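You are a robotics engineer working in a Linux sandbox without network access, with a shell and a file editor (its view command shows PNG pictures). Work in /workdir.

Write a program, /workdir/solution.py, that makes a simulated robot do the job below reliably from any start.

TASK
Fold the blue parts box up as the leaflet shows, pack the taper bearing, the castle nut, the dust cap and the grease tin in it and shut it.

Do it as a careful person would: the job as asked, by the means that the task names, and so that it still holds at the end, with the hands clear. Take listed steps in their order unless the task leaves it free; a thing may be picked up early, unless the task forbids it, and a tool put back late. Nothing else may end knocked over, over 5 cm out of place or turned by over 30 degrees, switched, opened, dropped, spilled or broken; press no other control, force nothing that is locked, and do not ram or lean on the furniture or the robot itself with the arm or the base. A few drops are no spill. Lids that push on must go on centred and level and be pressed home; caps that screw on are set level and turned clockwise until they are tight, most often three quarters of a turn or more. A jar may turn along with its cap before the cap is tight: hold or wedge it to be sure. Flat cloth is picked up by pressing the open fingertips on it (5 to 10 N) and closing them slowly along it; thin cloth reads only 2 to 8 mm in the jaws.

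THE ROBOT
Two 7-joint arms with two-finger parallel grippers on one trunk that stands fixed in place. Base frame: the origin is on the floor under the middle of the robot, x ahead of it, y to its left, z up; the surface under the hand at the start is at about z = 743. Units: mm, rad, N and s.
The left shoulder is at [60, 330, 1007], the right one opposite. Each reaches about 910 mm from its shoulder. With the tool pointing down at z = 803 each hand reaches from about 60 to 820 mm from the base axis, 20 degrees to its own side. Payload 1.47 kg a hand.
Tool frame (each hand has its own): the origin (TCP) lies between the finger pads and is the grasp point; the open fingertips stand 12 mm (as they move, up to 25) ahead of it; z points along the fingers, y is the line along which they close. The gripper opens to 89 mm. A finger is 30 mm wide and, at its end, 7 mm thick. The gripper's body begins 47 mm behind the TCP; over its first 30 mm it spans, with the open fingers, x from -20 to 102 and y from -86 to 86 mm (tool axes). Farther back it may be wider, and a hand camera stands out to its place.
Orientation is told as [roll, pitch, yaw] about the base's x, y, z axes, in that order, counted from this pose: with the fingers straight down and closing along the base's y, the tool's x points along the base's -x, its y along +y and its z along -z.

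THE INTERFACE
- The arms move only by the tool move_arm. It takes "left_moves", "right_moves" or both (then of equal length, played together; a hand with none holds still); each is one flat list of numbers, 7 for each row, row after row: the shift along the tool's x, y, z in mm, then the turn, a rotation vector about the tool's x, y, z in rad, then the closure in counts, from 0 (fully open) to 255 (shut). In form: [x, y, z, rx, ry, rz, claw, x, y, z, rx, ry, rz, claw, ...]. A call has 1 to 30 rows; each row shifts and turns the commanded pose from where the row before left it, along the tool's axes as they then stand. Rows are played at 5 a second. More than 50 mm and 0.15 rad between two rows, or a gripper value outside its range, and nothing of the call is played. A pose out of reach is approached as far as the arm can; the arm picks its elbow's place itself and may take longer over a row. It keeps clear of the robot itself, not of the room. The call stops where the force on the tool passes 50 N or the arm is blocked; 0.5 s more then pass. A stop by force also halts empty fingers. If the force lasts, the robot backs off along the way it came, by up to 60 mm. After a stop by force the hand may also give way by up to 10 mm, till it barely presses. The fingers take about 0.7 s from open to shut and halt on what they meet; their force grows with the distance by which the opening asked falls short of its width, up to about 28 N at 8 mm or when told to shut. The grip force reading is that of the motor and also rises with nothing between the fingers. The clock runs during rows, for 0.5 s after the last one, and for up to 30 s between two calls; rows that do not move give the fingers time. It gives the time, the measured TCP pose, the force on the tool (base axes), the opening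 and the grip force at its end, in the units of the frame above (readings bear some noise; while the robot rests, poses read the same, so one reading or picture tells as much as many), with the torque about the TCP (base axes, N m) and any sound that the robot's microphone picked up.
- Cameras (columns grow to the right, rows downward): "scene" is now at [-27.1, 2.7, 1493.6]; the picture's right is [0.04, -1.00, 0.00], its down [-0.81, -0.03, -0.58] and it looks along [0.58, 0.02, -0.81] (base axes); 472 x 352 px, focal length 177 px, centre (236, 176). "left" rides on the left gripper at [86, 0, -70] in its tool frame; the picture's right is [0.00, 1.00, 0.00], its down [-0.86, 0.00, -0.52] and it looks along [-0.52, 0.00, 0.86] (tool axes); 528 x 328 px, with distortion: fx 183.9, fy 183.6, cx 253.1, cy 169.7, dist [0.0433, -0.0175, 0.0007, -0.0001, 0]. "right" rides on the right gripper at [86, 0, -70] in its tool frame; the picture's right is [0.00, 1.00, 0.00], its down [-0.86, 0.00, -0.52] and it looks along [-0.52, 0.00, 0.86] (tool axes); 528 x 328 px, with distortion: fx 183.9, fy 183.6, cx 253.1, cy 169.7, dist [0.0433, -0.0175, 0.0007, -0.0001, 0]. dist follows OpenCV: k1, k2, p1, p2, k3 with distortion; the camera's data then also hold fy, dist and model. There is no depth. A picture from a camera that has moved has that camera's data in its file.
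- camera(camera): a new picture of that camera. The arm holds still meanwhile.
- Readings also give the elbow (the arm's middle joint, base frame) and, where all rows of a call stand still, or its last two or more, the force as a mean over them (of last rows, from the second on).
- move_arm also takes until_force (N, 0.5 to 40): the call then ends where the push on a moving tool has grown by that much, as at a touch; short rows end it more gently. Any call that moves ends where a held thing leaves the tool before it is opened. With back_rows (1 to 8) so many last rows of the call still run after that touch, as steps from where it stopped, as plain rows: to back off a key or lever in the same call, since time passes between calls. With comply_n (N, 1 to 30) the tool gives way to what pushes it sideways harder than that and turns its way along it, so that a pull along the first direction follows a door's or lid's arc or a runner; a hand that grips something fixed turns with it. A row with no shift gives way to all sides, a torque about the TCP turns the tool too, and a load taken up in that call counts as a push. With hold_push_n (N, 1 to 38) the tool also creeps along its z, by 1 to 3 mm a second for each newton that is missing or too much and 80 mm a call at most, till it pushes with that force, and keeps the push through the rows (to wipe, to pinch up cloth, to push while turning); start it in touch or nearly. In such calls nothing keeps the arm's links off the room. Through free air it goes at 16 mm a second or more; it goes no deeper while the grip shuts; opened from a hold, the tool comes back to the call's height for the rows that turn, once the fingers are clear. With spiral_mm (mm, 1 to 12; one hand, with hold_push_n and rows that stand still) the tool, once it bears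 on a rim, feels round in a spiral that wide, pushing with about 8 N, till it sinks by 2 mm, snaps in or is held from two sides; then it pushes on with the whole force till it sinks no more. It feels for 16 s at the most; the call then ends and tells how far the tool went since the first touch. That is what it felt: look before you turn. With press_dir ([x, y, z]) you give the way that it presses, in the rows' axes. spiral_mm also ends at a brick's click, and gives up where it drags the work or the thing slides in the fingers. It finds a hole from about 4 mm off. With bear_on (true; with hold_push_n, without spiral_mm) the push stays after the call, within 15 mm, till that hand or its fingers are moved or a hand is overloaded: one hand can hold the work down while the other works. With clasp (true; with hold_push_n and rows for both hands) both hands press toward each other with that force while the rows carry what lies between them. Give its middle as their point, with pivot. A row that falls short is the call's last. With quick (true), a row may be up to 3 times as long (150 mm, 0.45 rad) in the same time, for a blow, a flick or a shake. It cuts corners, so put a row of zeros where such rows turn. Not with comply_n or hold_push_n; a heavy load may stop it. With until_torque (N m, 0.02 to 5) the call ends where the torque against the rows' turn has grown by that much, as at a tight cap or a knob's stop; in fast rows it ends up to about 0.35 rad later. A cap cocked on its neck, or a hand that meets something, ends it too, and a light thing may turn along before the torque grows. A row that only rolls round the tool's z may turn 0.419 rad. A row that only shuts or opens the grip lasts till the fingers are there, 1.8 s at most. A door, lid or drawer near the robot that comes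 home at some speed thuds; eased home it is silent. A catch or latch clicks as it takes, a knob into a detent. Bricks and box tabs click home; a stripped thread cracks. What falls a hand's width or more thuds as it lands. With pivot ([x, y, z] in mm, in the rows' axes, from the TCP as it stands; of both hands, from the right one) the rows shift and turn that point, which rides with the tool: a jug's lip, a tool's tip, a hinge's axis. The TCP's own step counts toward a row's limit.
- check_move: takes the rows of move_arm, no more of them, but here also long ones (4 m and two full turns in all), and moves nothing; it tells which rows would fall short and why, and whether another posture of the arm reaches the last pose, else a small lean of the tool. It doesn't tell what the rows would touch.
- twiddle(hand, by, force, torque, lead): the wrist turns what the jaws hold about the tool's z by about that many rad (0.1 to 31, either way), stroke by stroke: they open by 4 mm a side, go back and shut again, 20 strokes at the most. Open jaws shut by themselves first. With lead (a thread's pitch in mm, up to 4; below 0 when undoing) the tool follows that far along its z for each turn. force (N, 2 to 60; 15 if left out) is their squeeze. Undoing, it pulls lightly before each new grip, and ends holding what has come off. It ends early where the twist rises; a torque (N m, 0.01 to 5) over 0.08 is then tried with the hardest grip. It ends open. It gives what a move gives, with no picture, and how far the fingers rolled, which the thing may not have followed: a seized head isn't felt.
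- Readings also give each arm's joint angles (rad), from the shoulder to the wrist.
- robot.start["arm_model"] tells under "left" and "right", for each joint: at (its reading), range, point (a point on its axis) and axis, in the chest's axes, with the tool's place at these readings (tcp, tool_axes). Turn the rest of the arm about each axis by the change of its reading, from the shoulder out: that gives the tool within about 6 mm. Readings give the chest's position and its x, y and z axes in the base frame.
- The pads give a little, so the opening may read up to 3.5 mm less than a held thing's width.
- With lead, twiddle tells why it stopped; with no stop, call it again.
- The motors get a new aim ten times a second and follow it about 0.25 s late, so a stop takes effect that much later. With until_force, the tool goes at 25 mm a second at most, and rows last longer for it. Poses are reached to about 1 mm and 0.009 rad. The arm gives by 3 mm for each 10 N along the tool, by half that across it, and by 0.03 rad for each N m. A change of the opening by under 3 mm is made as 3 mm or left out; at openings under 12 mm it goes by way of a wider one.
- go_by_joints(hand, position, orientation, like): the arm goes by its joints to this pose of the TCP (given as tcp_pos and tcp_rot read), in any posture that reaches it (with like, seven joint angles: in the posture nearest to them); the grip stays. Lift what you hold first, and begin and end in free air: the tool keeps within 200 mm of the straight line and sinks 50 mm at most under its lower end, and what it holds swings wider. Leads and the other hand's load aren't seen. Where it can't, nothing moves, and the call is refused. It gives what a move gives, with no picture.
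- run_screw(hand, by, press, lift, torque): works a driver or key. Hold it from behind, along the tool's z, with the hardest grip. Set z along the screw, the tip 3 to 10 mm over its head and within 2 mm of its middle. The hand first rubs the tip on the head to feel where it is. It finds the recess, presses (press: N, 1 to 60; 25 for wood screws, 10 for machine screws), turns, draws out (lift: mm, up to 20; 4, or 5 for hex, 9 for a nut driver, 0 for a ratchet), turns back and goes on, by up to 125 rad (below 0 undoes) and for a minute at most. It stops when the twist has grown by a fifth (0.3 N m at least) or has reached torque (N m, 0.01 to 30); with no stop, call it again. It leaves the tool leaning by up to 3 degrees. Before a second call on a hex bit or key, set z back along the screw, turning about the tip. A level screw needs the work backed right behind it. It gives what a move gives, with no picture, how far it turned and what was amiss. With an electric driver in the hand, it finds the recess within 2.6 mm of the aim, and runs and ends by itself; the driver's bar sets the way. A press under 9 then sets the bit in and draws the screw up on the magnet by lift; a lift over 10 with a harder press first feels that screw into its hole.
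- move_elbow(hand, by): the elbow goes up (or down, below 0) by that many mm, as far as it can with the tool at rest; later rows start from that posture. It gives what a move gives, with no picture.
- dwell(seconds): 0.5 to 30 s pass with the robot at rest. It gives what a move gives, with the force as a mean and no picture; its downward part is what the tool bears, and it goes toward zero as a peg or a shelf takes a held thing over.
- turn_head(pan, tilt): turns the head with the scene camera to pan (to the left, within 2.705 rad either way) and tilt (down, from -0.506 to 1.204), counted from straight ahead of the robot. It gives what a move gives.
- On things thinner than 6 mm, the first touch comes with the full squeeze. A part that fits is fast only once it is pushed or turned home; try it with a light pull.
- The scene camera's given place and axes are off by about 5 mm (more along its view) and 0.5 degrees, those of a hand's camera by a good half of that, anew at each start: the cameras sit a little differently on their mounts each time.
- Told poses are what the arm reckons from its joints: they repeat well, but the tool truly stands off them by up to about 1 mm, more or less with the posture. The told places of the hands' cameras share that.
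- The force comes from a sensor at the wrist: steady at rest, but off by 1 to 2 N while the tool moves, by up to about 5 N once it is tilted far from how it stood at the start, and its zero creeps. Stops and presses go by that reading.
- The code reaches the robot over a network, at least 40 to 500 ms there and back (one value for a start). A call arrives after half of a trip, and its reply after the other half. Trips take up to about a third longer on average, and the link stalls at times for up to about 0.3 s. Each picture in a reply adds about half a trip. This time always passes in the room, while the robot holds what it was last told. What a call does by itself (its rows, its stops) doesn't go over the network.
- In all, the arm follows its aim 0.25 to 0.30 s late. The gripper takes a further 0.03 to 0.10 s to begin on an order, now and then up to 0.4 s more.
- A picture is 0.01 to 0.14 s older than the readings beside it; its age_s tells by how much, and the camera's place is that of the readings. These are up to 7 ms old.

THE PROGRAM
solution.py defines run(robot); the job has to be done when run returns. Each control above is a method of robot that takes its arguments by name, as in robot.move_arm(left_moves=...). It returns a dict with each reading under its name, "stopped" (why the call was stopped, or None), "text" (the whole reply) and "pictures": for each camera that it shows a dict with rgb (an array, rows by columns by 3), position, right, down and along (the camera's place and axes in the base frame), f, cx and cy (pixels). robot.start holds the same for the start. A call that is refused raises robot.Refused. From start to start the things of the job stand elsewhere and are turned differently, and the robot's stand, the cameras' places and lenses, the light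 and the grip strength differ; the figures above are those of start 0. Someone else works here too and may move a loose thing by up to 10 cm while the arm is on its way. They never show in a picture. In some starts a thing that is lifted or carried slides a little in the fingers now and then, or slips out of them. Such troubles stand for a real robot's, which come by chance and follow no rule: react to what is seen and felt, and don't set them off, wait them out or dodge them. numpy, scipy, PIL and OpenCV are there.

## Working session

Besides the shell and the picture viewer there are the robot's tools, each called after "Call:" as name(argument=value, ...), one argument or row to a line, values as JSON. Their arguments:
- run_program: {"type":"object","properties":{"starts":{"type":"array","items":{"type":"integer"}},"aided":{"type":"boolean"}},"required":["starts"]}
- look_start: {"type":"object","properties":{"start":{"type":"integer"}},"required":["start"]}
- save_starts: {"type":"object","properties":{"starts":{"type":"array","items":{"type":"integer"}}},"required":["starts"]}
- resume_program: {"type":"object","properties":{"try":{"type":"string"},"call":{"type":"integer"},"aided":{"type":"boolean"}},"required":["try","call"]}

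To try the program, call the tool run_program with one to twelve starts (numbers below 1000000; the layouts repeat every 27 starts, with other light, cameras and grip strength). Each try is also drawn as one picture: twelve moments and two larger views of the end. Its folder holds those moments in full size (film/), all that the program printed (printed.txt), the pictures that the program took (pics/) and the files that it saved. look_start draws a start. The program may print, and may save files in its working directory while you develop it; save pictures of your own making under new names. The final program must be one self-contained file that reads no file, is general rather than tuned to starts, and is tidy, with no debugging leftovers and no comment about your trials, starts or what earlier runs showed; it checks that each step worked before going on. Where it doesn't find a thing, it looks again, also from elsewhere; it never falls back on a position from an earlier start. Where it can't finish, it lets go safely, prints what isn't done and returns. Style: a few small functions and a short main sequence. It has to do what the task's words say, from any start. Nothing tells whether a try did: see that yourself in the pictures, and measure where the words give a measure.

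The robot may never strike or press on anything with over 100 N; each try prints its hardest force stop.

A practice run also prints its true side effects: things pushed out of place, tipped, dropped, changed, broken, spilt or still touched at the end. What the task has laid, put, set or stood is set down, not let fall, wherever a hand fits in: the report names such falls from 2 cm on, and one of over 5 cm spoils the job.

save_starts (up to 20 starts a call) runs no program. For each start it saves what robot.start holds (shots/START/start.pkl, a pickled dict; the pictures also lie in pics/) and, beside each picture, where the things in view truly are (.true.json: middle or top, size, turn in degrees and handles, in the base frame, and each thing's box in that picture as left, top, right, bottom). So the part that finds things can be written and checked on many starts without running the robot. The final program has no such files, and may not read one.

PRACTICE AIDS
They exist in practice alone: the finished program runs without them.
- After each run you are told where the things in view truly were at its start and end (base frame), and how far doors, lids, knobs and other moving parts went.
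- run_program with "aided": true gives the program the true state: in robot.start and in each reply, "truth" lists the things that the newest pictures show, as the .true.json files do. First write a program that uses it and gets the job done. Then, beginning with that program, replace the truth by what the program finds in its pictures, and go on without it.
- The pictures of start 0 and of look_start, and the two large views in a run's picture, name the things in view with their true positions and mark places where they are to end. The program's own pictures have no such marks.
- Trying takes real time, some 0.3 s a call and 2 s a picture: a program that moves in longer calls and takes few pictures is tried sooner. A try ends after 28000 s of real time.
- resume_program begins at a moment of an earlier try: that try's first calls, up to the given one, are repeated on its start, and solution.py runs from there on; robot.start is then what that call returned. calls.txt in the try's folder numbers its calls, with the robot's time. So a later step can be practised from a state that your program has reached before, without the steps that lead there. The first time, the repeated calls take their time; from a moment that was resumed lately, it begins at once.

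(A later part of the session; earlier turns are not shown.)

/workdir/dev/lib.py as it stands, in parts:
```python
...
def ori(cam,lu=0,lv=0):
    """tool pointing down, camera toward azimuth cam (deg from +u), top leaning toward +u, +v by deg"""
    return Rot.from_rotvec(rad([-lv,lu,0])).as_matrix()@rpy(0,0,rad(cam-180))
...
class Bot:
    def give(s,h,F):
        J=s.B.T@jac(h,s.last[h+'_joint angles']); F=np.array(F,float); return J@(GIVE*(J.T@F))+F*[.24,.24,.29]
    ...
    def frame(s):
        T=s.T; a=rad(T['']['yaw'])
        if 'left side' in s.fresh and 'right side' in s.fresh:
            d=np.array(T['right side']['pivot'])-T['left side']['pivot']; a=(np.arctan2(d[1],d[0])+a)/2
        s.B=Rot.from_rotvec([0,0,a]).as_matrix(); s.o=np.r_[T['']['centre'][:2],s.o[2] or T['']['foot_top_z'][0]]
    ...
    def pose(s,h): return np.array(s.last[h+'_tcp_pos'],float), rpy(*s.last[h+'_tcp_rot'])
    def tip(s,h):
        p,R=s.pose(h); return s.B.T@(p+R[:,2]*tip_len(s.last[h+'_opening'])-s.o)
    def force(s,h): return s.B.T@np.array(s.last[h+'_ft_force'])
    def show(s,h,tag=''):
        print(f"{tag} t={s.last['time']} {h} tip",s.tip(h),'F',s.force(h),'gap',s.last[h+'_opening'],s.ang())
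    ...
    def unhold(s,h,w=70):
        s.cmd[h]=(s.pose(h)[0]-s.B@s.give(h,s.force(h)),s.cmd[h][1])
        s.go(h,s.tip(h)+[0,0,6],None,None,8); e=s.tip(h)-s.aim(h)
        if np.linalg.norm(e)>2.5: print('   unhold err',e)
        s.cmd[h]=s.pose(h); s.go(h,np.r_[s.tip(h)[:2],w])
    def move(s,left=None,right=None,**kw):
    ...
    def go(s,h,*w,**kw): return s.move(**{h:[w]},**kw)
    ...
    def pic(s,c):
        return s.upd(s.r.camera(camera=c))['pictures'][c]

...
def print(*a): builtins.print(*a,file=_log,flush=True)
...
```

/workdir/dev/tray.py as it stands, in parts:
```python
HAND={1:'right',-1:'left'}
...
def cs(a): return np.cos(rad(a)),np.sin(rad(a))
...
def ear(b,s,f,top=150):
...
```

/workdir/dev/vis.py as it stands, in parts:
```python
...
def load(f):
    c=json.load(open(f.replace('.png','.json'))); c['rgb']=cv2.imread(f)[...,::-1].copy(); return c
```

View /workdir/dev/m.png

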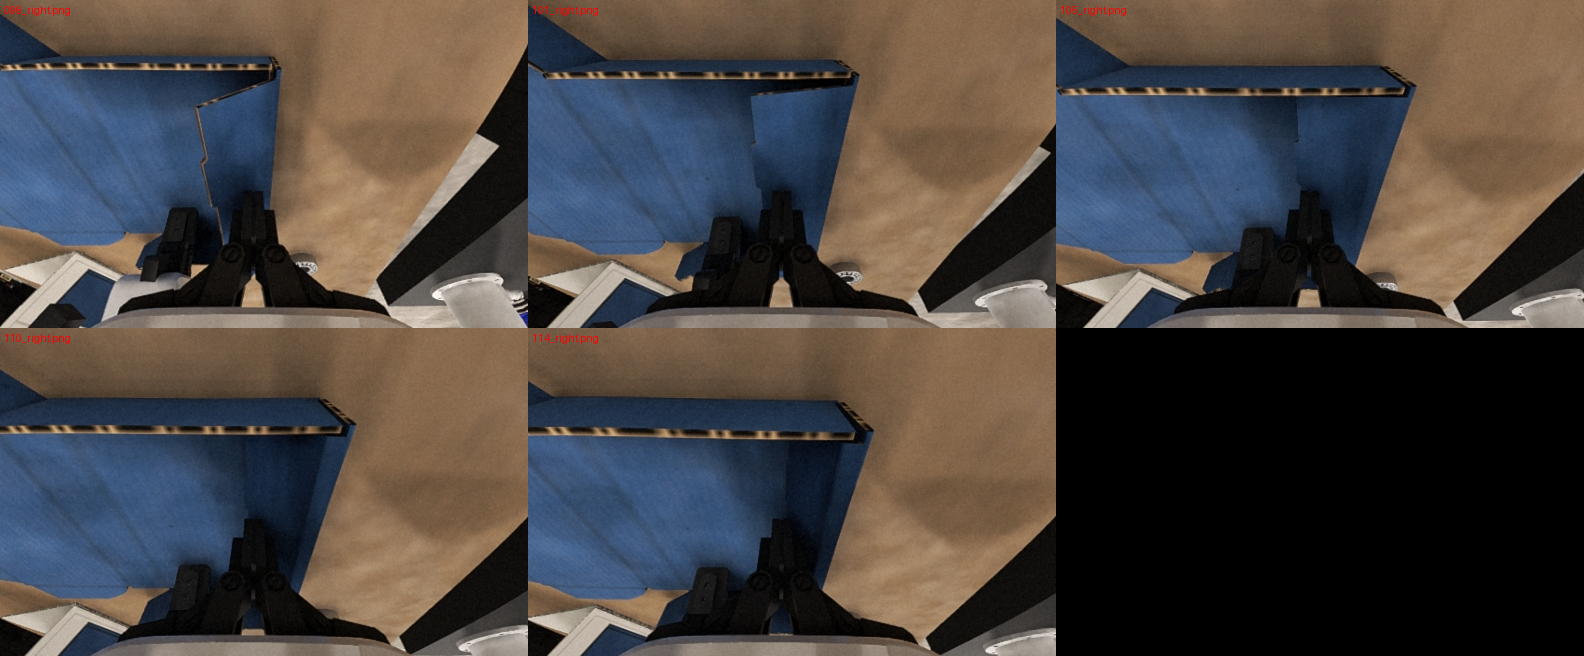

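```bash
cd /workdir && tail -5 runs/021_start6/calls.txt; cat > dev/e9.py <<'EOF'
def run(robot):
    b=Bot(robot); b.frame(); h='right'; u=25
    b.cmd[h]=(b.pose(h)[0]-b.B@b.give(h,b.force(h)),b.B@ori(0,8,0))
    for v,w in ((-54,12),(-56,8),(-58,7),(-60,7),(-62,7),(-64,7),(-66,7),(-68,7),(-70,7),(-72,7)):
        b.go(h,[u,v,w],None,None,2); b.show(h,f'push {v}')
    b.pic(h)
    b.move(right=[([u,-40,10],None,None,4),([u,-30,80],)]); b.show(h); b.pic(h)
    print(b.last['text'][:1500])
EOF
cat dev/lib.py dev/tray.py dev/e9.py > solution.py
```

```text
83 187.6 s camera
84 188.8 s move_arm
85 190.0 s move_arm
86 191.2 s move_arm
87 191.3 s camera
```

Call:
resume_program(
  try="runs/021_start6",
  call=86,
  aided=true,
)

```text
start 6: the program ran to its end; ended at 204 s after 13 calls; force stops 0; side effects: kit box is still touched; picture: runs/022_start6/film.png
truly, at the start (base frame, mm): blue parts box middle [552.0, 0.0, 750.0], turned -93.0 degrees; taper bearing middle [421.0, 198.0, 757.0], turned -180.0 degrees; blue parts box inside top [554.0, 0.0, 752.0], turned -93.0 degrees; castle nut middle [563.0, 228.0, 758.0], turned -102.0 degrees; dust cap middle [440.0, -204.0, 758.0], turned 78.0 degrees; grease tin middle [543.0, -240.0, 758.0], turned 5.0 degrees; blue parts box left front ear middle [463.0, 133.0, 750.0], turned to -0.0 degrees (shut 90.0, open 0.0); blue parts box left side middle [558.0, 128.0, 750.0], turned to 0.0 degrees (shut 90.0, open 0.0); blue parts box wall top middle [434.0, 6.0, 750.0], turned to -0.0 degrees (shut 90.0, open 0.0); blue parts box inner wall middle [409.0, 8.0, 750.0], turned to 0.0 degrees (shut 90.0, open 0.0); blue parts box front wall middle [459.0, 5.0, 750.0], turned to -0.0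 degrees (shut 90.0, open 0.0); blue parts box left back ear middle [651.0, 124.0, 750.0], turned to 0.0 degrees (shut 90.0, open 0.0); blue parts box right front ear middle [450.0, -123.0, 750.0], turned to -0.0 degrees (shut 90.0, open 0.0); blue parts box right side middle [545.0, -128.0, 750.0], turned to 0.0 degrees (shut 90.0, open 0.0); blue parts box back wall middle [645.0, -4.0, 750.0], turned to -0.0 degrees (shut 90.0, open 0.0); blue parts box left lid wing middle [742.0, 109.0, 750.0], turned to 0.0 degrees (shut 90.0, open 0.0)
truly, at the end (base frame, mm): blue parts box middle [542.0, -2.0, 750.0], turned -96.0 degrees; taper bearing middle [421.0, 198.0, 757.0], turned -180.0 degrees; blue parts box inside top [544.0, -2.0, 752.0], turned -96.0 degrees; castle nut middle [563.0, 228.0, 758.0], turned -102.0 degrees; dust cap middle [440.0, -204.0, 758.0], turned 78.0 degrees; grease tin middle [543.0, -240.0, 758.0], turned 5.0 degrees; blue parts box left side middle [553.0, 104.0, 772.0], turned to 90.5 degrees (shut 90.0, open 0.0); blue parts box inner wall middle [464.0, 6.0, 803.0], turned to 33.6 degrees (shut 90.0, open 0.0); blue parts box left back ear middle [641.0, 111.0, 772.0], turned to -41.6 degrees (shut 90.0, open 0.0); blue parts box back wall middle [635.0, -11.0, 750.0], turned to 0.2 degrees (shut 90.0, open 0.0); blue parts box left front ear middle [481.0, 84.0, 771.0], turned to 87.6 degrees (shut 90.0, open 0.0); blue parts box wall top middle [446.0, 8.0, 788.0], turned to 57.4 degrees (shut 90.0, open 0.0); blue parts box right front ear middle [466.0, -74.0, 771.0], turned to 87.6 degrees (shut 90.0, open 0.0); blue parts box front wall middle [458.0, 7.0, 767.0], turned to 52.2 degrees (shut 90.0, open 0.0); blue parts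 box right side middle [532.0, -108.0, 772.0], turned to 90.5 degrees (shut 90.0, open 0.0); blue parts box right back ear middle [616.0, -132.0, 772.0], turned to -41.3 degrees (shut 90.0, open 0.0)
truly, parts that move: blue parts box left front ear turns from 90 (shut) to 0 (open) degrees: -0 at the start, -75.7 to 143.2 on the way, 87.6 at the end; blue parts box left side turns from 90 (shut) to 0 (open) degrees: 0 at the start, 0 to 159.8 on the way, 90.5 at the end; blue parts box wall top turns from 90 (shut) to 0 (open) degrees: -0 at the start, -0 to 98.6 on the way, 57.4 at the end; blue parts box inner wall turns from 90 (shut) to 0 (open) degrees: 0 at the start, 0 to 60 on the way, 33.6 at the end; blue parts box front wall turns from 90 (shut) to 0 (open) degrees: -0 at the start, -0 to 90.7 on the way, 52.2 at the end; blue parts box left back ear turns from 90 (shut) to 0 (open) degrees: 0 at the start, -75.7 to 0 on the way, -41.6 at the end; blue parts box right front ear turns from 90 (shut) to 0 (open) degrees: -0 at the start, -75.4 to 145.5 on the way, 87.6 at the end; blue parts box right side turns from 90 (shut) to 0 (open) degrees: 0 at the start, 0 to 159.7 on the way, 90.5 at the end
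```

```bash
cd /workdir && dev/L | cut -c1-200; dev/M 2 1.4
```

```text
runs/022_start6
push -54 t=192.2 right tip [ 25.5 -44.3  21.4] F [-0.1  9.6  8.6] gap 0.0 FW=88.5 IW=59.4 LBE=-41.6 LFE=89.5 LS=90.5 RBE=-41.3 RFE=89.5 RS=90.5 WT=97.9 box [0. 0. 1.] -93 0
push -56 t=193.4 right tip [ 25.4 -44.1  21.1] F [ 0.7  9.9 13.8] gap 0.0 FW=88.5 IW=59.4 LBE=-41.6 LFE=89.5 LS=90.5 RBE=-41.3 RFE=89.5 RS=90.5 WT=97.9 box [0. 0. 1.] -93 0
push -58 t=194.4 right tip [ 25.5 -44.1  21.1] F [ 0.8 12.2 14.5] gap 0.0 FW=88.5 IW=59.4 LBE=-41.6 LFE=89.5 LS=90.5 RBE=-41.3 RFE=89.5 RS=90.5 WT=97.9 box [0. 0. 1.] -93 0
push -60 t=195.2 right tip [ 25.5 -44.2  21.1] F [-0.1 15.5 13. ] gap 0.0 FW=88.5 IW=59.4 LBE=-41.6 LFE=89.5 LS=90.5 RBE=-41.3 RFE=89.5 RS=90.5 WT=97.9 box [0. 0. 1.] -93 0
push -62 t=196.0 right tip [ 25.5 -45.   21.2] F [-0.4 17.1 12.5] gap 0.0 FW=88.5 IW=59.5 LBE=-41.6 LFE=89.5 LS=90.5 RBE=-41.3 RFE=89.5 RS=90.5 WT=97.9 box [ 0. -1.  1.] -93 0
push -64 t=196.8 right tip [ 25.3 -46.5  21.1] F [-0.9 17.6 12.1] gap 0.0 FW=88.5 IW=59.6 LBE=-41.6 LFE=89.5 LS=90.5 RBE=-41.3 RFE=89.5 RS=90.5 WT=97.8 box [ 1.1 -2.9  1. ] -94 0
push -66 t=197.6 right tip [ 25.3 -48.3  21.5] F [-2.5 19.  10.8] gap 0.0 FW=88.5 IW=59.7 LBE=-41.6 LFE=89.5 LS=90.5 RBE=-41.3 RFE=89.5 RS=90.5 WT=97.8 box [ 1.2 -3.9  1. ] -94 0
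push -68 t=198.4 right tip [ 25.1 -49.5  21.6] F [-2.4 19.4 10.7] gap 0.0 FW=88.5 IW=59.8 LBE=-41.6 LFE=89.5 LS=90.5 RBE=-41.3 RFE=89.5 RS=90.5 WT=97.7 box [ 1.2 -4.9  1. ] -94 0
push -70 t=199.1 right tip [ 25.  -50.9  21.5] F [-2.5 20.   9.9] gap 0.0 FW=88.5 IW=59.9 LBE=-41.6 LFE=89.5 LS=90.5 RBE=-41.3 RFE=89.5 RS=90.5 WT=97.6 box [ 1.3 -5.9  1. ] -95 0
push -72 t=199.9 right tip [ 24.9 -52.5  21.8] F [-2.5 20.9  9.7] gap 0.0 FW=88.5 IW=60.0 LBE=-41.6 LFE=89.5 LS=90.5 RBE=-41.3 RFE=89.5 RS=90.5 WT=97.6 box [ 2.3 -6.9  1. ] -96 0
 t=203.6 right tip [ 24.1 -30.1  80. ] F [ 0.8 -0.5  0.2] gap 0.0 FW=52.2 IW=33.6 LBE=-41.6 LFE=87.6 LS=90.5 RBE=-41.3 RFE=87.6 RS=90.5 WT=57.4 box [ 2.4 -7.9  1. ] -96 0
time: 203.6
left_tcp_pos: [573.8, 58.1, 774.9]
left_tcp_rot: [0.283, 0.021, 3.084]
left_ft_force: [-5.3, -1.1, 41.0]
left_still pressing with: 36
left_ft_torque: [-0.1, 0.65, -0.17]
left_opening: 0.0
left_grip_force: 21.9
left_joint angles: [0.281, 0.578, 0.157, 1.887, 0.318, 0.588, 0.091]
left_elbow: [253.0, 265.9, 1223.9]
right_tcp_pos: [518.6, -26.0, 852.9]
right_tcp_rot: [0.0, -0.141, 1.536]
right_ft_force: [-0.5, -0.8, 0.2]
right_ft_torque: [0.1, -0.07, -0.02]
right_opening: 0.0
right_grip_force: 22.7
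right_joint angles: [0.562, 0.351, -0.016, 1.955, 0.178, 0.766, 2.03]
right_elbow: [186.8, -250.9, 1264.1]
right joints allow a turn about the tool's z of: [1.047, -5.76]
chest position: [-0.9, -0.1, 1007.0]
chest axes: [[1.0, 0.0, 0.0009], [0.0, 1.0, 0.0001], [-0.0009, -0.0001, 1.0]]
head pan, tilt: [-0.138, 0.82]
```

View /workdir/dev/m.png

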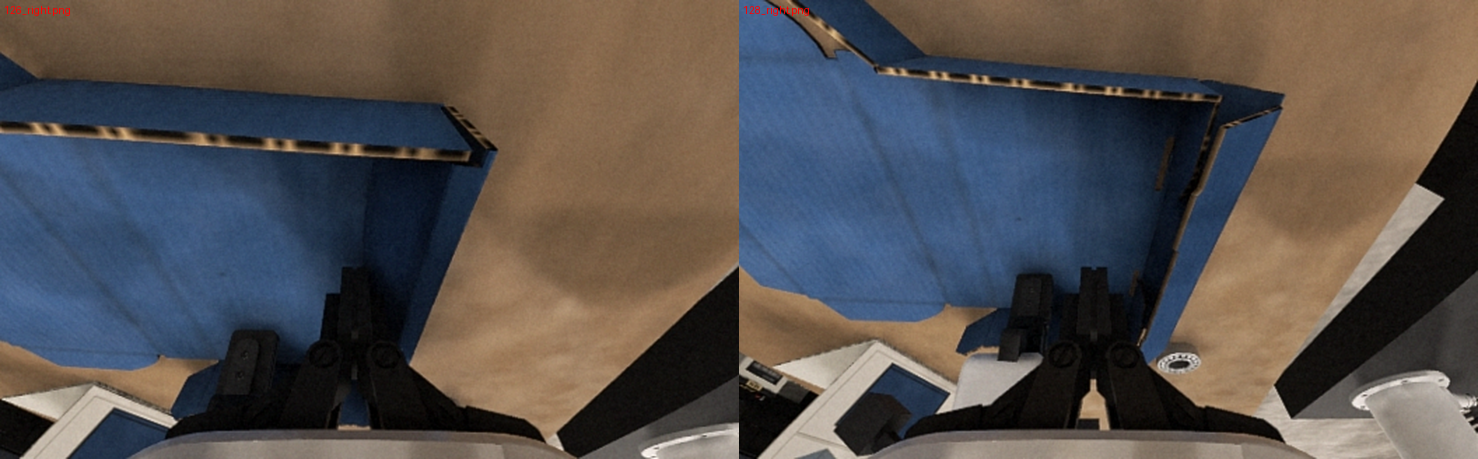

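```bash
cd /workdir && tail -9 runs/021_start6/calls.txt; cat > dev/e9.py <<'EOF'
def run(robot):
    b=Bot(robot); b.frame(); h='right'; u=25
    b.cmd[h]=(b.pose(h)[0]-b.B@b.give(h,b.force(h)),b.B@ori(0,8,0))
    for v,w in ((-29,20),(-30,12),(-33,7),(-37,5),(-41,4),(-45,3),(-49,3),(-53,3),(-57,3),(-61,3),(-64,3),(-67,3)):
        b.go(h,[u,v,w],None,None,2); b.show(h,f'push {v}')
    b.pic(h)
    b.move(right=[([u,-40,10],None,None,4),([u,-30,80],)]); b.show(h); b.pic(h)
EOF
cat dev/lib.py dev/tray.py dev/e9.py > solution.py
```

```text
79 183.8 s camera
80 185.0 s move_arm
81 186.2 s move_arm
82 187.4 s move_arm
83 187.6 s camera
84 188.8 s move_arm
85 190.0 s move_arm
86 191.2 s move_arm
87 191.3 s camera
```

Call:
resume_program(
  try="runs/021_start6",
  call=80,
  aided=true,
)

```text
start 6: the program ran to its end; ended at 203 s after 15 calls; force stops 0; side effects: kit box is still touched; picture: runs/023_start6/film.png
truly, at the start (base frame, mm): blue parts box middle [552.0, 0.0, 750.0], turned -93.0 degrees; taper bearing middle [421.0, 198.0, 757.0], turned -180.0 degrees; blue parts box inside top [554.0, 0.0, 752.0], turned -93.0 degrees; castle nut middle [563.0, 228.0, 758.0], turned -102.0 degrees; dust cap middle [440.0, -204.0, 758.0], turned 78.0 degrees; grease tin middle [543.0, -240.0, 758.0], turned 5.0 degrees; blue parts box left front ear middle [463.0, 133.0, 750.0], turned to -0.0 degrees (shut 90.0, open 0.0); blue parts box left side middle [558.0, 128.0, 750.0], turned to 0.0 degrees (shut 90.0, open 0.0); blue parts box wall top middle [434.0, 6.0, 750.0], turned to -0.0 degrees (shut 90.0, open 0.0); blue parts box inner wall middle [409.0, 8.0, 750.0], turned to 0.0 degrees (shut 90.0, open 0.0); blue parts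 box front wall middle [459.0, 5.0, 750.0], turned to -0.0 degrees (shut 90.0, open 0.0); blue parts box left back ear middle [651.0, 124.0, 750.0], turned to 0.0 degrees (shut 90.0, open 0.0); blue parts box right front ear middle [450.0, -123.0, 750.0], turned to -0.0 degrees (shut 90.0, open 0.0); blue parts box right side middle [545.0, -128.0, 750.0], turned to 0.0 degrees (shut 90.0, open 0.0); blue parts box back wall middle [645.0, -4.0, 750.0], turned to -0.0 degrees (shut 90.0, open 0.0); blue parts box left lid wing middle [742.0, 109.0, 750.0], turned to 0.0 degrees (shut 90.0, open 0.0)
truly, at the end (base frame, mm): blue parts box middle [541.0, -1.0, 750.0], turned -96.0 degrees; taper bearing middle [421.0, 198.0, 757.0], turned -180.0 degrees; blue parts box inside top [543.0, -1.0, 752.0], turned -96.0 degrees; castle nut middle [563.0, 228.0, 758.0], turned -102.0 degrees; dust cap middle [440.0, -204.0, 758.0], turned 78.0 degrees; grease tin middle [543.0, -240.0, 758.0], turned 5.0 degrees; blue parts box left side middle [553.0, 104.0, 772.0], turned to 90.6 degrees (shut 90.0, open 0.0); blue parts box inner wall middle [463.0, 7.0, 803.0], turned to 34.0 degrees (shut 90.0, open 0.0); blue parts box left back ear middle [641.0, 111.0, 772.0], turned to -41.6 degrees (shut 90.0, open 0.0); blue parts box back wall middle [634.0, -11.0, 750.0], turned to 0.1 degrees (shut 90.0, open 0.0); blue parts box left front ear middle [481.0, 85.0, 771.0], turned to 87.6 degrees (shut 90.0, open 0.0); blue parts box wall top middle [445.0, 9.0, 788.0], turned to 57.3 degrees (shut 90.0, open 0.0); blue parts box right front ear middle [464.0, -73.0, 771.0], turned to 87.6 degrees (shut 90.0, open 0.0); blue parts box front wall middle [457.0, 8.0, 767.0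], turned to 52.3 degrees (shut 90.0, open 0.0); blue parts box right side middle [530.0, -107.0, 772.0], turned to 90.6 degrees (shut 90.0, open 0.0); blue parts box right back ear middle [614.0, -132.0, 772.0], turned to -41.3 degrees (shut 90.0, open 0.0)
truly, parts that move: blue parts box left front ear turns from 90 (shut) to 0 (open) degrees: -0 at the start, -75.7 to 143.2 on the way, 87.6 at the end; blue parts box left side turns from 90 (shut) to 0 (open) degrees: 0 at the start, 0 to 159.8 on the way, 90.6 at the end; blue parts box wall top turns from 90 (shut) to 0 (open) degrees: -0 at the start, -0 to 98.6 on the way, 57.3 at the end; blue parts box inner wall turns from 90 (shut) to 0 (open) degrees: 0 at the start, 0 to 61.6 on the way, 34 at the end; blue parts box front wall turns from 90 (shut) to 0 (open) degrees: -0 at the start, -0 to 90.7 on the way, 52.3 at the end; blue parts box left back ear turns from 90 (shut) to 0 (open) degrees: 0 at the start, -75.7 to 0 on the way, -41.6 at the end; blue parts box right front ear turns from 90 (shut) to 0 (open) degrees: -0 at the start, -75.4 to 145.5 on the way, 87.6 at the end; blue parts box right side turns from 90 (shut) to 0 (open) degrees: 0 at the start, 0 to 159.7 on the way, 90.6 at the end
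```

```bash
cd /workdir && dev/L | cut -c1-200 | sed -E 's/ (L|R)BE=[-0-9.]+//g'; dev/M 2 1.4
```

```text
runs/023_start6
push -29 t=186.8 right tip [ 24.9 -27.2  23.5] F [0.2 0.3 5.8] gap 0.0 FW=90.6 IW=26.1 LFE=90.6 LS=90.5 RFE=90.7 RS=90.5 WT=98.6 box [0. 0. 1.] -91 0
push -30 t=188.4 right tip [ 25.6 -26.8  16.9] F [1.6 2.  5.8] gap 0.0 FW=87.7 IW=32.9 LFE=89.5 LS=90.5 RFE=89.5 RS=90.5 WT=98.1 box [ 0. -1.  1.] -91 0
push -33 t=189.6 right tip [ 25.5 -29.4  11.6] F [1.6 1.5 5.8] gap 0.0 FW=88.1 IW=42.3 LFE=89.5 LS=90.6 RFE=89.5 RS=90.6 WT=98.2 box [ 0. -1.  1.] -91 0
push -37 t=190.8 right tip [ 25.2 -32.7   8.5] F [-0.3  3.5  3.8] gap 0.0 FW=88.3 IW=49.7 LFE=89.5 LS=90.6 RFE=89.5 RS=90.6 WT=98.1 box [ 0. -1.  1.] -91 0
push -41 t=192.0 right tip [ 25.3 -36.    6. ] F [0.4 4.7 1.6] gap 0.0 FW=88.4 IW=56.3 LFE=89.5 LS=90.6 RFE=89.5 RS=90.6 WT=98.0 box [ 0. -1.  1.] -91 0
push -45 t=193.4 right tip [ 25.2 -38.    5.8] F [0.2 7.5 1.1] gap 0.0 FW=88.5 IW=59.6 LFE=89.5 LS=90.6 RFE=89.5 RS=90.6 WT=97.8 box [ 0. -1.  1.] -92 0
push -49 t=194.4 right tip [ 25.1 -40.9   6.6] F [-1.5 10.8  0.1] gap 0.0 FW=88.5 IW=60.2 LFE=89.5 LS=90.6 RFE=89.5 RS=90.6 WT=97.4 box [ 0.1 -3.   1. ] -92 0
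push -53 t=195.4 right tip [ 25.2 -43.    6.9] F [-1.3 12.1  0.1] gap 0.0 FW=88.5 IW=60.6 LFE=89.5 LS=90.6 RFE=89.5 RS=90.6 WT=97.1 box [ 1.1 -5.   1. ] -93 0
push -57 t=196.4 right tip [ 24.9 -45.9   7.5] F [-1.8 14.4  0.4] gap 0.0 FW=88.5 IW=60.8 LFE=89.5 LS=90.6 RFE=89.5 RS=90.6 WT=97.0 box [ 1.1 -7.   1. ] -94 0
push -61 t=197.3 right tip [ 24.9 -48.6   8.1] F [-2.  15.8  0. ] gap 0.0 FW=88.5 IW=61.0 LFE=89.5 LS=90.6 RFE=89.5 RS=90.6 WT=96.8 box [ 1.2 -9.   1. ] -95 0
push -64 t=198.3 right tip [ 24.6 -50.9   8.4] F [-1.8 16.8 -0.3] gap 0.0 FW=88.5 IW=61.3 LFE=89.5 LS=90.6 RFE=89.5 RS=90.6 WT=96.6 box [  2.2 -11.    1. ] -95 0
push -67 t=199.3 right tip [ 24.5 -53.    8.7] F [-2.3 18.1  0.3] gap 0.0 FW=88.5 IW=61.6 LFE=89.5 LS=90.6 RFE=89.5 RS=90.6 WT=96.4 box [  2.2 -12.    1. ] -96 0
 t=202.6 right tip [ 24.1 -31.   79.2] F [ 0.6 -0.5  0.4] gap 0.0 FW=52.3 IW=34.0 LFE=87.6 LS=90.6 RFE=87.6 RS=90.6 WT=57.3 box [  2.3 -13.    1. ] -96 0
```

View /workdir/dev/m.png

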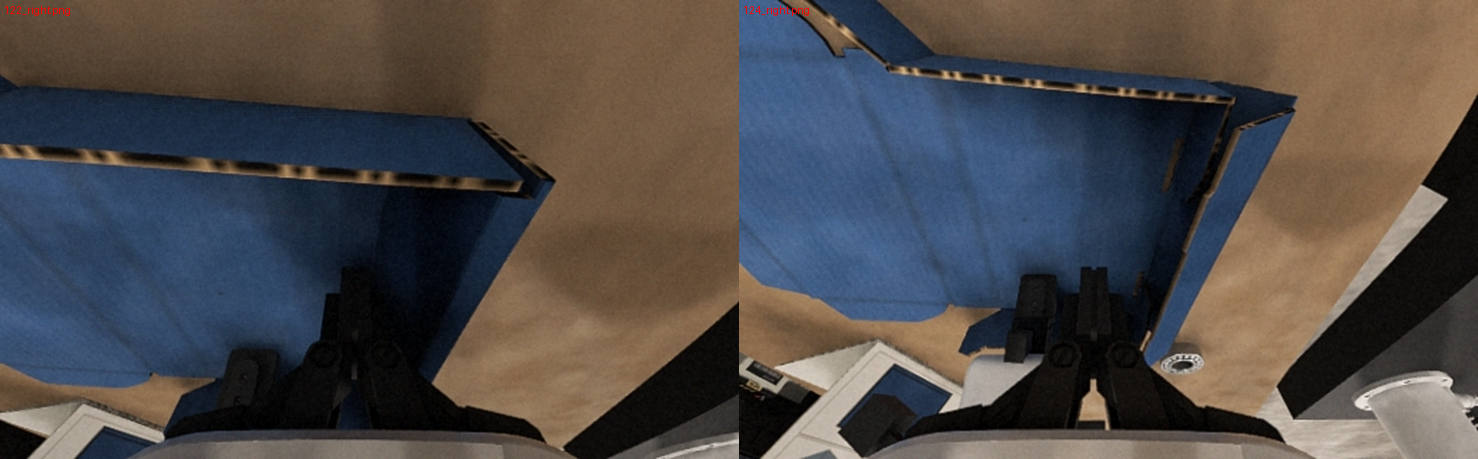

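```bash
cd /workdir && tail -2 runs/023_start6/calls.txt; cat >> dev/tray.py <<'EOF'
def lock(b,h='right',cam=0,u=20):
    def O(v,w,gap,lean,step=4):
        c,s=cs(lean); return (np.array([u,v+gap/2*c,w+gap/2*s]),ori(cam,0,-lean),gap,step)
    b.frame()
    b.move(**{h:[O(-115,60,86,25,30),O(-115,60,86,25),O(-112,22,86,25,10)]}); b.show(h,'l0')
    b.move(**{h:[O(-90,31,86,25),O(-72,35,86,25)]}); b.show(h,'l1')
    b.move(**{h:[O(-72,35+k*.01,g,25) for k,g in enumerate((78,70,62,54,46,40))]}); b.show(h,'l2'); b.pic(h)
    for a in ((-74,36,40,10),(-75,32,40,0),(-75,22,36,0),(-75,14,32,0),(-75,8,28,0),(-75,6,24,0),(-74,6,18,0),(-74,6,12,0),(-68,6,0,0),(-68,9,0,0),(-68,12,0,0),(-68,15,0,0),(-68,6,0,0)):
        b.move(**{h:[O(*a)]}); b.show(h,f'l {a}'); print(b.last[h+'_grip_force'])
    b.pic(h)
    b.move(**{h:[O(-88,6,40,0),O(-88,6,40,0),O(-88,80,40,0,15)]}); b.show(h); b.pic(h)
EOF
cat > dev/e9.py <<'EOF'
def run(robot):
    b=Bot(robot); b.frame(); lock(b)
EOF
cat dev/lib.py dev/tray.py dev/e9.py > solution.py
```

```text
94 202.6 s move_arm
95 202.7 s camera
```

Call:
resume_program(
  try="runs/023_start6",
  call=95,
  aided=true,
)

```text
start 6: the program ran to its end; ended at 228 s after 20 calls; force stops 0; side effects: kit box is still touched; picture: runs/024_start6/film.png
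truly, at the start (base frame, mm): blue parts box middle [552.0, 0.0, 750.0], turned -93.0 degrees; taper bearing middle [421.0, 198.0, 757.0], turned -180.0 degrees; blue parts box inside top [554.0, 0.0, 752.0], turned -93.0 degrees; castle nut middle [563.0, 228.0, 758.0], turned -102.0 degrees; dust cap middle [440.0, -204.0, 758.0], turned 78.0 degrees; grease tin middle [543.0, -240.0, 758.0], turned 5.0 degrees; blue parts box left front ear middle [463.0, 133.0, 750.0], turned to -0.0 degrees (shut 90.0, open 0.0); blue parts box left side middle [558.0, 128.0, 750.0], turned to 0.0 degrees (shut 90.0, open 0.0); blue parts box wall top middle [434.0, 6.0, 750.0], turned to -0.0 degrees (shut 90.0, open 0.0); blue parts box inner wall middle [409.0, 8.0, 750.0], turned to 0.0 degrees (shut 90.0, open 0.0); blue parts box front wall middle [459.0, 5.0, 750.0], turned to -0.0 degrees (shut 90.0, open 0.0); blue parts box left back ear middle [651.0, 124.0, 750.0], turned to 0.0 degrees (shut 90.0, open 0.0); blue parts box right front ear middle [450.0, -123.0, 750.0], turned to -0.0 degrees (shut 90.0, open 0.0); blue parts box right side middle [545.0, -128.0, 750.0], turned to 0.0 degrees (shut 90.0, open 0.0); blue parts box back wall middle [645.0, -4.0, 750.0], turned to -0.0 degrees (shut 90.0, open 0.0); blue parts box left lid wing middle [742.0, 109.0, 750.0], turned to 0.0 degrees (shut 90.0, open 0.0)
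truly, at the end (base frame, mm): blue parts box middle [542.0, -1.0, 750.0], turned -96.0 degrees; taper bearing middle [421.0, 198.0, 757.0], turned -180.0 degrees; blue parts box inside top [544.0, -2.0, 752.0], turned -96.0 degrees; castle nut middle [563.0, 228.0, 758.0], turned -102.0 degrees; dust cap middle [440.0, -204.0, 758.0], turned 78.0 degrees; grease tin middle [543.0, -240.0, 758.0], turned 5.0 degrees; blue parts box left side middle [554.0, 104.0, 772.0], turned to 90.5 degrees (shut 90.0, open 0.0); blue parts box wall top middle [474.0, 6.0, 794.0], turned to 77.4 degrees (shut 90.0, open 0.0); blue parts box inner wall middle [478.0, 5.0, 774.0], turned to 101.5 degrees (shut 90.0, open 0.0); blue parts box front wall middle [471.0, 6.0, 772.0], turned to 89.5 degrees (shut 90.0, open 0.0); blue parts box left back ear middle [641.0, 111.0, 772.0], turned to -41.6 degrees (shut 90.0, open 0.0); blue parts box back wall middle [635.0, -11.0, 750.0], turned to 0.0 degrees (shut 90.0, open 0.0); blue parts box left front ear middle [483.0, 85.0, 771.0], turned to 89.6 degrees (shut 90.0, open 0.0); blue parts box right front ear middle [466.0, -73.0, 771.0], turned to 89.6 degrees (shut 90.0, open 0.0); blue parts box right side middle [531.0, -107.0, 772.0], turned to 90.5 degrees (shut 90.0, open 0.0); blue parts box lid middle [723.0, -20.0, 750.0], turned to -0.0 degrees (shut 90.0, open 0.0)
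truly, parts that move: blue parts box left front ear turns from 90 (shut) to 0 (open) degrees: -0 at the start, -0 to 91.6 on the way, 89.6 at the end; blue parts box left side turns from 90 (shut) to 0 (open) degrees: 0 at the start, 0 to 90.6 on the way, 90.5 at the end; blue parts box wall top turns from 90 (shut) to 0 (open) degrees: -0 at the start, -0 to 98.6 on the way, 77.4 at the end; blue parts box inner wall turns from 90 (shut) to 0 (open) degrees: 0 at the start, 0 to 109.2 on the way, 101.5 at the end; blue parts box front wall turns from 90 (shut) to 0 (open) degrees: -0 at the start, -0 to 90.6 on the way, 89.5 at the end; blue parts box left back ear turns from 90 (shut) to 0 (open) degrees: 0 at the start, -41.6 to 0 on the way, -41.6 at the end; blue parts box right front ear turns from 90 (shut) to 0 (open) degrees: -0 at the start, -0 to 91.7 on the way, 89.6 at the end; blue parts box right side turns from 90 (shut) to 0 (open) degrees: 0 at the start, 0 to 90.6 on the way, 90.5 at the end
```

```bash
cd /workdir && dev/L | cut -c1-220 | sed -E 's/ (L|R)(BE|S)=[-0-9.]+//g'; dev/M 3 1.0
```

```text
runs/024_start6
l0 t=205.9 right tip [ 19.9 -73.   41.7] F [ 1.  -0.1  0.3] gap 85.5 FW=52.3 IW=34.0 LFE=87.6 RFE=87.6 WT=57.3 box [-0.1  1.   1. ] -96 0
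l1 t=208.7 right tip [ 19.7 -34.1  53.7] F [ 1.2 -3.7  0.4] gap 86.4 FW=86.5 IW=34.0 LFE=89.4 RFE=89.4 WT=57.2 box [-0.1  1.   1. ] -96 0
l2 t=210.5 right tip [ 19.8 -54.5  44. ] F [ 1.3 -2.5 -0.7] gap 40.8 FW=86.8 IW=34.0 LFE=89.4 RFE=89.4 WT=57.2 box [-0.1  1.   1. ] -96 0
l (-74, 36, 40, 10) t=211.6 right tip [ 20.6 -53.5  40.6] F [ 1.9 -1.7  1.3] gap 40.5 FW=87.0 IW=35.7 LFE=89.4 RFE=89.4 WT=65.7 box [-0.1  1.   1. ] -96 0
0.8
l (-75, 32, 40, 0) t=212.5 right tip [ 19.6 -54.8  33.2] F [ 1.2 -1.6  1.9] gap 40.5 FW=85.0 IW=41.2 LFE=89.3 RFE=89.3 WT=77.8 box [-0.1  1.   1. ] -96 0
0.6
l (-75, 22, 36, 0) t=213.7 right tip [ 19.8 -56.2  24. ] F [0.1 0.  3. ] gap 36.3 FW=85.8 IW=46.6 LFE=89.4 RFE=89.4 WT=85.9 box [-0.1  1.   1. ] -96 0
0.6
l (-75, 14, 32, 0) t=214.9 right tip [ 19.6 -57.7  16.1] F [0.5 0.8 3.2] gap 30.3 FW=88.0 IW=50.4 LFE=89.5 RFE=89.5 WT=94.8 box [-0.1  1.   1. ] -96 0
0.4
l (-75, 8, 28, 0) t=215.9 right tip [ 19.7 -59.1  10. ] F [0.5 1.7 3.5] gap 27.6 FW=88.4 IW=56.1 LFE=89.5 RFE=89.5 WT=97.1 box [-0.1  1.   1. ] -96 0
0.7
l (-75, 6, 24, 0) t=217.2 right tip [ 19.8 -59.9   8.4] F [0.6 2.9 4.3] gap 24.3 FW=88.5 IW=60.2 LFE=89.5 RFE=89.5 WT=97.3 box [-0.1  1.   1. ] -96 0
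1.8
l (-74, 6, 18, 0) t=218.6 right tip [ 19.5 -60.6   8.5] F [-0.5  6.2  1.3] gap 22.8 FW=88.5 IW=68.1 LFE=89.5 RFE=89.5 WT=91.9 box [-0.1  1.   1. ] -96 0
14.4
l (-74, 6, 12, 0) t=220.1 right tip [ 19.8 -63.    8.5] F [0.3 5.3 3.7] gap 17.7 FW=88.6 IW=89.6 LFE=89.5 RFE=89.5 WT=78.2 box [-0.1  1.   1. ] -96 0
17.0
l (-68, 6, 0, 0) t=221.4 right tip [ 19.8 -66.6   8.5] F [1.4 0.1 5.9] gap 9.3 FW=89.9 IW=109.2 LFE=89.6 RFE=89.6 WT=71.0 box [-0.1  1.   1. ] -96 0
25.8
l (-68, 9, 0, 0) t=222.2 right tip [ 19.8 -66.6   8.5] F [-1.   2.3  0.6] gap 9.3 FW=89.9 IW=108.7 LFE=89.6 RFE=89.6 WT=71.5 box [-0.1  1.   1. ] -96 0
26.1
l (-68, 12, 0, 0) t=223.0 right tip [ 19.8 -66.6   8.5] F [-2.5  4.1 -4.7] gap 9.3 FW=89.9 IW=108.6 LFE=89.6 RFE=89.6 WT=71.6 box [-0.1  1.   1. ] -96 0
26.1
l (-68, 15, 0, 0) t=223.8 right tip [ 19.9 -66.6   8.6] F [ -4.7   6.6 -10.7] gap 9.3 FW=89.9 IW=108.6 LFE=89.6 RFE=89.6 WT=71.7 box [-0.1  1.   1. ] -96 0
25.8
l (-68, 6, 0, 0) t=225.0 right tip [ 19.9 -66.6   8.5] F [1.9 0.  5.4] gap 9.3 FW=89.9 IW=108.2 LFE=89.6 RFE=89.6 WT=72.1 box [-0.1  1.   1. ] -96 0
26.2
 t=228.1 right tip [ 20.5 -68.   80.5] F [ 0.6 -0.4  0.3] gap 40.5 FW=89.5 IW=101.5 LFE=89.6 RFE=89.6 WT=77.3 box [-0.1  1.   1. ] -96 0
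```

View /workdir/dev/m.png

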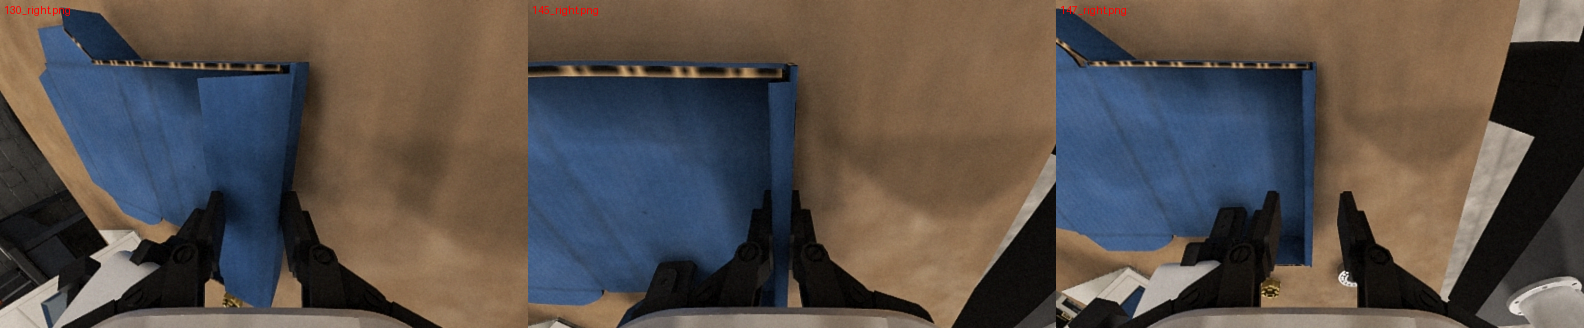

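```bash
cd /workdir && tail -1 runs/024_start6/calls.txt; cat >> dev/tray.py <<'EOF'
OUT={1:0,-1:180}
def take_wall(b,s,u=62,lean=0):
    h=HAND[s]; b.frame(); p=np.array([u*s,-68.1,0]); R=ori(OUT[s],lean*s,0)
    b.move(**{h:[(p+W*75,R,40),(p+W*12,None,None,12)]}); b.go(h,p+W*12,None,0); b.go(h,p+W*10); b.show(h,'wall')
def leave_wall(b,s):
    h=HAND[s]; p=b.tip(h); b.move(**{h:[(p,None,40)]*3+[(p+W*70,None,None,20),(p+W*110+U*s*90,)]})
EOF
cat > dev/e9.py <<'EOF'
def run(robot):
    b=Bot(robot); b.frame(); h='right'
    b.move(right=[([20,-68,60],ori(0),0)]*4+[([20,-68,50],None,None,5)])
    b.go(h,[20,-68,35],None,None,2,until_force=4); b.show(h,'top'); e=b.tip(h)
    for n in (10,20,30,40):
        b.go(h,e+b.give(h,-W*n),None,None,2); b.show(h,'press')
    b.go(h,[20,-68,80]); b.show(h,'free')
    b.unhold('left'); b.go('left',[-150,60,80],ori(90))
    take_wall(b,1); b.pic('scene')
    ear(b,-1,1)
    leave_wall(b,1); take_wall(b,-1)
    ear(b,1,1)
    b.go('right',[190,150,120]); b.pic('right'); b.pic('scene'); b.show('right')
EOF
cat dev/lib.py dev/tray.py dev/e9.py > solution.py
python3 - <<'EOF'
import pickle,numpy as np
P=pickle.load(open('/workdir/dev/poses.pkl','rb')); print(type(P)); k=list(P)[0]; print(k, P[k] if isinstance(P,dict) else '')
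EOF
```

```text
115 228.2 s camera
<class 'dict'>
0 (array([503.,  15., 745.]), array([ 0.39625681, -0.91813972,  0.        ]), array([0.91813972, 0.39625681, 0.        ]))
```

Call:
resume_program(
  try="runs/024_start6",
  call=115,
  aided=true,
)

```text
start 6: the program ran to its end; ended at 294 s after 33 calls; force stops 0; side effects: kit box front is still touched; kit box inner is still touched; picture: runs/025_start6/film.png
truly, at the start (base frame, mm): blue parts box middle [552.0, 0.0, 750.0], turned -93.0 degrees; taper bearing middle [421.0, 198.0, 757.0], turned -180.0 degrees; blue parts box inside top [554.0, 0.0, 752.0], turned -93.0 degrees; castle nut middle [563.0, 228.0, 758.0], turned -102.0 degrees; dust cap middle [440.0, -204.0, 758.0], turned 78.0 degrees; grease tin middle [543.0, -240.0, 758.0], turned 5.0 degrees; blue parts box left front ear middle [463.0, 133.0, 750.0], turned to -0.0 degrees (shut 90.0, open 0.0); blue parts box left side middle [558.0, 128.0, 750.0], turned to 0.0 degrees (shut 90.0, open 0.0); blue parts box wall top middle [434.0, 6.0, 750.0], turned to -0.0 degrees (shut 90.0, open 0.0); blue parts box inner wall middle [409.0, 8.0, 750.0], turned to 0.0 degrees (shut 90.0, open 0.0); blue parts box front wall middle [459.0, 5.0, 750.0], turned to -0.0 degrees (shut 90.0, open 0.0); blue parts box left back ear middle [651.0, 124.0, 750.0], turned to 0.0 degrees (shut 90.0, open 0.0); blue parts box right front ear middle [450.0, -123.0, 750.0], turned to -0.0 degrees (shut 90.0, open 0.0); blue parts box right side middle [545.0, -128.0, 750.0], turned to 0.0 degrees (shut 90.0, open 0.0); blue parts box back wall middle [645.0, -4.0, 750.0], turned to -0.0 degrees (shut 90.0, open 0.0);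 blue parts box left lid wing middle [742.0, 109.0, 750.0], turned to 0.0 degrees (shut 90.0, open 0.0)
truly, at the end (base frame, mm): blue parts box middle [542.0, -1.0, 750.0], turned -96.0 degrees; taper bearing middle [421.0, 198.0, 757.0], turned -180.0 degrees; blue parts box inside top [543.0, -1.0, 752.0], turned -96.0 degrees; castle nut middle [563.0, 228.0, 758.0], turned -102.0 degrees; dust cap middle [440.0, -204.0, 758.0], turned 78.0 degrees; grease tin middle [543.0, -240.0, 758.0], turned 5.0 degrees; blue parts box left front ear middle [482.0, 85.0, 771.0], turned to 89.6 degrees (shut 90.0, open 0.0); blue parts box wall top middle [474.0, 6.0, 793.0], turned to 91.0 degrees (shut 90.0, open 0.0); blue parts box inner wall middle [477.0, 6.0, 772.0], turned to 89.7 degrees (shut 90.0, open 0.0); blue parts box front wall middle [470.0, 6.0, 772.0], turned to 89.5 degrees (shut 90.0, open 0.0); blue parts box left side middle [552.0, 105.0, 772.0], turned to 90.5 degrees (shut 90.0, open 0.0); blue parts box right front ear middle [466.0, -73.0, 772.0], turned to 89.6 degrees (shut 90.0, open 0.0); blue parts box left back ear middle [622.0, 74.0, 771.0], turned to 79.8 degrees (shut 90.0, open 0.0); blue parts box right lid wing middle [713.0, -137.0, 750.0], turned to 0.0 degrees (shut 90.0, open 0.0); blue parts box back wall middle [634.0, -10.0, 750.0], turned to -0.0 degrees (shut 90.0, open 0.0); blue parts box right back ear middle [604.0, -90.0, 772.0], turned to 84.0 degrees (shut 90.0, open 0.0)
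truly, parts that move: blue parts box left front ear turns from 90 (shut) to 0 (open) degrees: -0 at the start, -0 to 89.6 on the way, 89.6 at the end; blue parts box left side turns from 90 (shut) to 0 (open) degrees: 0 at the start, 0 to 90.6 on the way, 90.5 at the end; blue parts box wall top turns from 90 (shut) to 0 (open) degrees: -0 at the start, -0 to 97.3 on the way, 91 at the end; blue parts box inner wall turns from 90 (shut) to 0 (open) degrees: 0 at the start, 0 to 109.2 on the way, 89.7 at the end; blue parts box front wall turns from 90 (shut) to 0 (open) degrees: -0 at the start, -0 to 89.9 on the way, 89.5 at the end; blue parts box left back ear turns from 90 (shut) to 0 (open) degrees: 0 at the start, -41.6 to 138.1 on the way, 79.8 at the end; blue parts box right front ear turns from 90 (shut) to 0 (open) degrees: -0 at the start, -0 to 89.6 on the way, 89.6 at the end; blue parts box right side turns from 90 (shut) to 0 (open) degrees: 0 at the start, 0 to 90.6 on the way, 90.5 at the end
```

```bash
cd /workdir && dev/L | cut -c1-220 | sed -E 's/ (L|R)(FE|S)=[-0-9.]+//g'; dev/M 2 1.4
```

```text
runs/025_start6
   >> heard: click, click
top t=231.4 right tip [ 19.8 -68.3  47.7] F [ 0.9 -0.3  0.6] gap 0.0 FW=89.4 IW=98.0 LBE=-41.6 WT=80.9 box [-0.1  1.   1. ] -96 0
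press t=232.8 right tip [ 19.6 -67.8  46.9] F [ 1.  -1.2 10. ] gap 0.0 FW=89.4 IW=98.0 LBE=-41.6 WT=80.9 box [-0.1  1.   1. ] -96 0
press t=234.2 right tip [ 19.5 -67.7  46.6] F [ 1.4 -0.3 19.4] gap 0.0 FW=89.4 IW=95.1 LBE=-41.6 WT=83.9 box [-0.1  1.   1. ] -96 0
press t=235.6 right tip [ 19.4 -67.5  46. ] F [ 2.  -0.6 29.8] gap 0.0 FW=89.7 IW=89.7 LBE=-41.6 WT=89.3 box [-0.1  1.   1. ] -96 0
press t=237.0 right tip [ 19.4 -67.7  45.8] F [ 0.2  0.4 39.1] gap 0.0 FW=89.4 IW=87.1 LBE=-41.6 WT=92.0 box [-0.1  1.   1. ] -96 0
free t=238.2 right tip [ 19.5 -68.6  78.8] F [ 0.8 -0.5  0.3] gap 0.0 FW=89.3 IW=87.1 LBE=-41.6 WT=92.0 box [-0.1  1.   1. ] -96 0
wall t=247.7 right tip [ 61.9 -67.7  10. ] F [ 2.  -0.5  5.1] gap 9.6 FW=89.4 IW=88.4 LBE=-41.6 RBE=-41.3 WT=92.3 box [-0.1  1.   1. ] -96 0
ear 50 t=251.4 left tip [-91.6 107.8   8.3] F [-0.3  0.7  0.2] gap 0.0 FW=89.9 IW=88.4 LBE=43.4 WT=92.3 box [ 0.1 -1.   1. ] -96 0
ear 100 t=253.4 left tip [-64.4  79.5   8.1] F [-0.2  0.4 -0.2] gap 0.0 FW=89.9 IW=88.4 LBE=94.7 WT=92.3 box [-0.8 -2.1  1. ] -96 0
ear 150 t=255.4 left tip [-75.6  52.9   8.4] F [ 0.8  0.5 -0.3] gap 0.0 FW=89.9 IW=88.4 LBE=138.1 WT=92.3 box [-0.8 -2.1  1. ] -95 0
ear free t=263.5 left tip [-85.4  96.6  63.2] F [-0.1 -0.2 -0.1] gap 0.0 FW=89.8 IW=88.4 LBE=79.8 WT=92.3 box [-0.9 -1.1  1. ] -96 0
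wall t=273.7 left tip [-60.9 -67.9  10.7] F [ 0.3 -0.5  2.1] gap 9.6 FW=89.5 IW=89.7 LBE=79.8 RBE=-41.3 WT=91.0 box [0.9 1.1 1. ] -96 0
ear 50 t=279.5 right tip [ 91.4 107.6   7.5] F [1.3 0.3 0. ] gap 0.0 FW=89.5 IW=89.7 RBE=41.8 WT=91.0 box [-1.  -0.1  1. ] -96 0
ear 100 t=281.6 right tip [64.1 79.3  7.8] F [0.1 0.5 0.5] gap 0.0 FW=89.5 IW=89.7 RBE=97.8 WT=91.0 box [ 0.1 -1.   1. ] -96 0
ear 150 t=283.6 right tip [74.9 52.6  7.7] F [0.  0.  0.3] gap 0.0 FW=89.5 IW=89.7 RBE=144.3 WT=91.0 box [ 0.1 -1.   1. ] -96 0
ear free t=291.9 right tip [85.  96.9 63. ] F [ 0.4 -0.3  0.7] gap 0.0 FW=89.4 IW=89.7 RBE=84.0 WT=91.0 box [0. 0. 1.] -96 0
 t=293.3 right tip [189.5 150.4 119.8] F [ 0.5 -0.4  0.5] gap 0.0 FW=89.5 IW=89.7 LBE=79.8 RBE=84.0 WT=91.0 box [0. 0. 1.] -96 0
```

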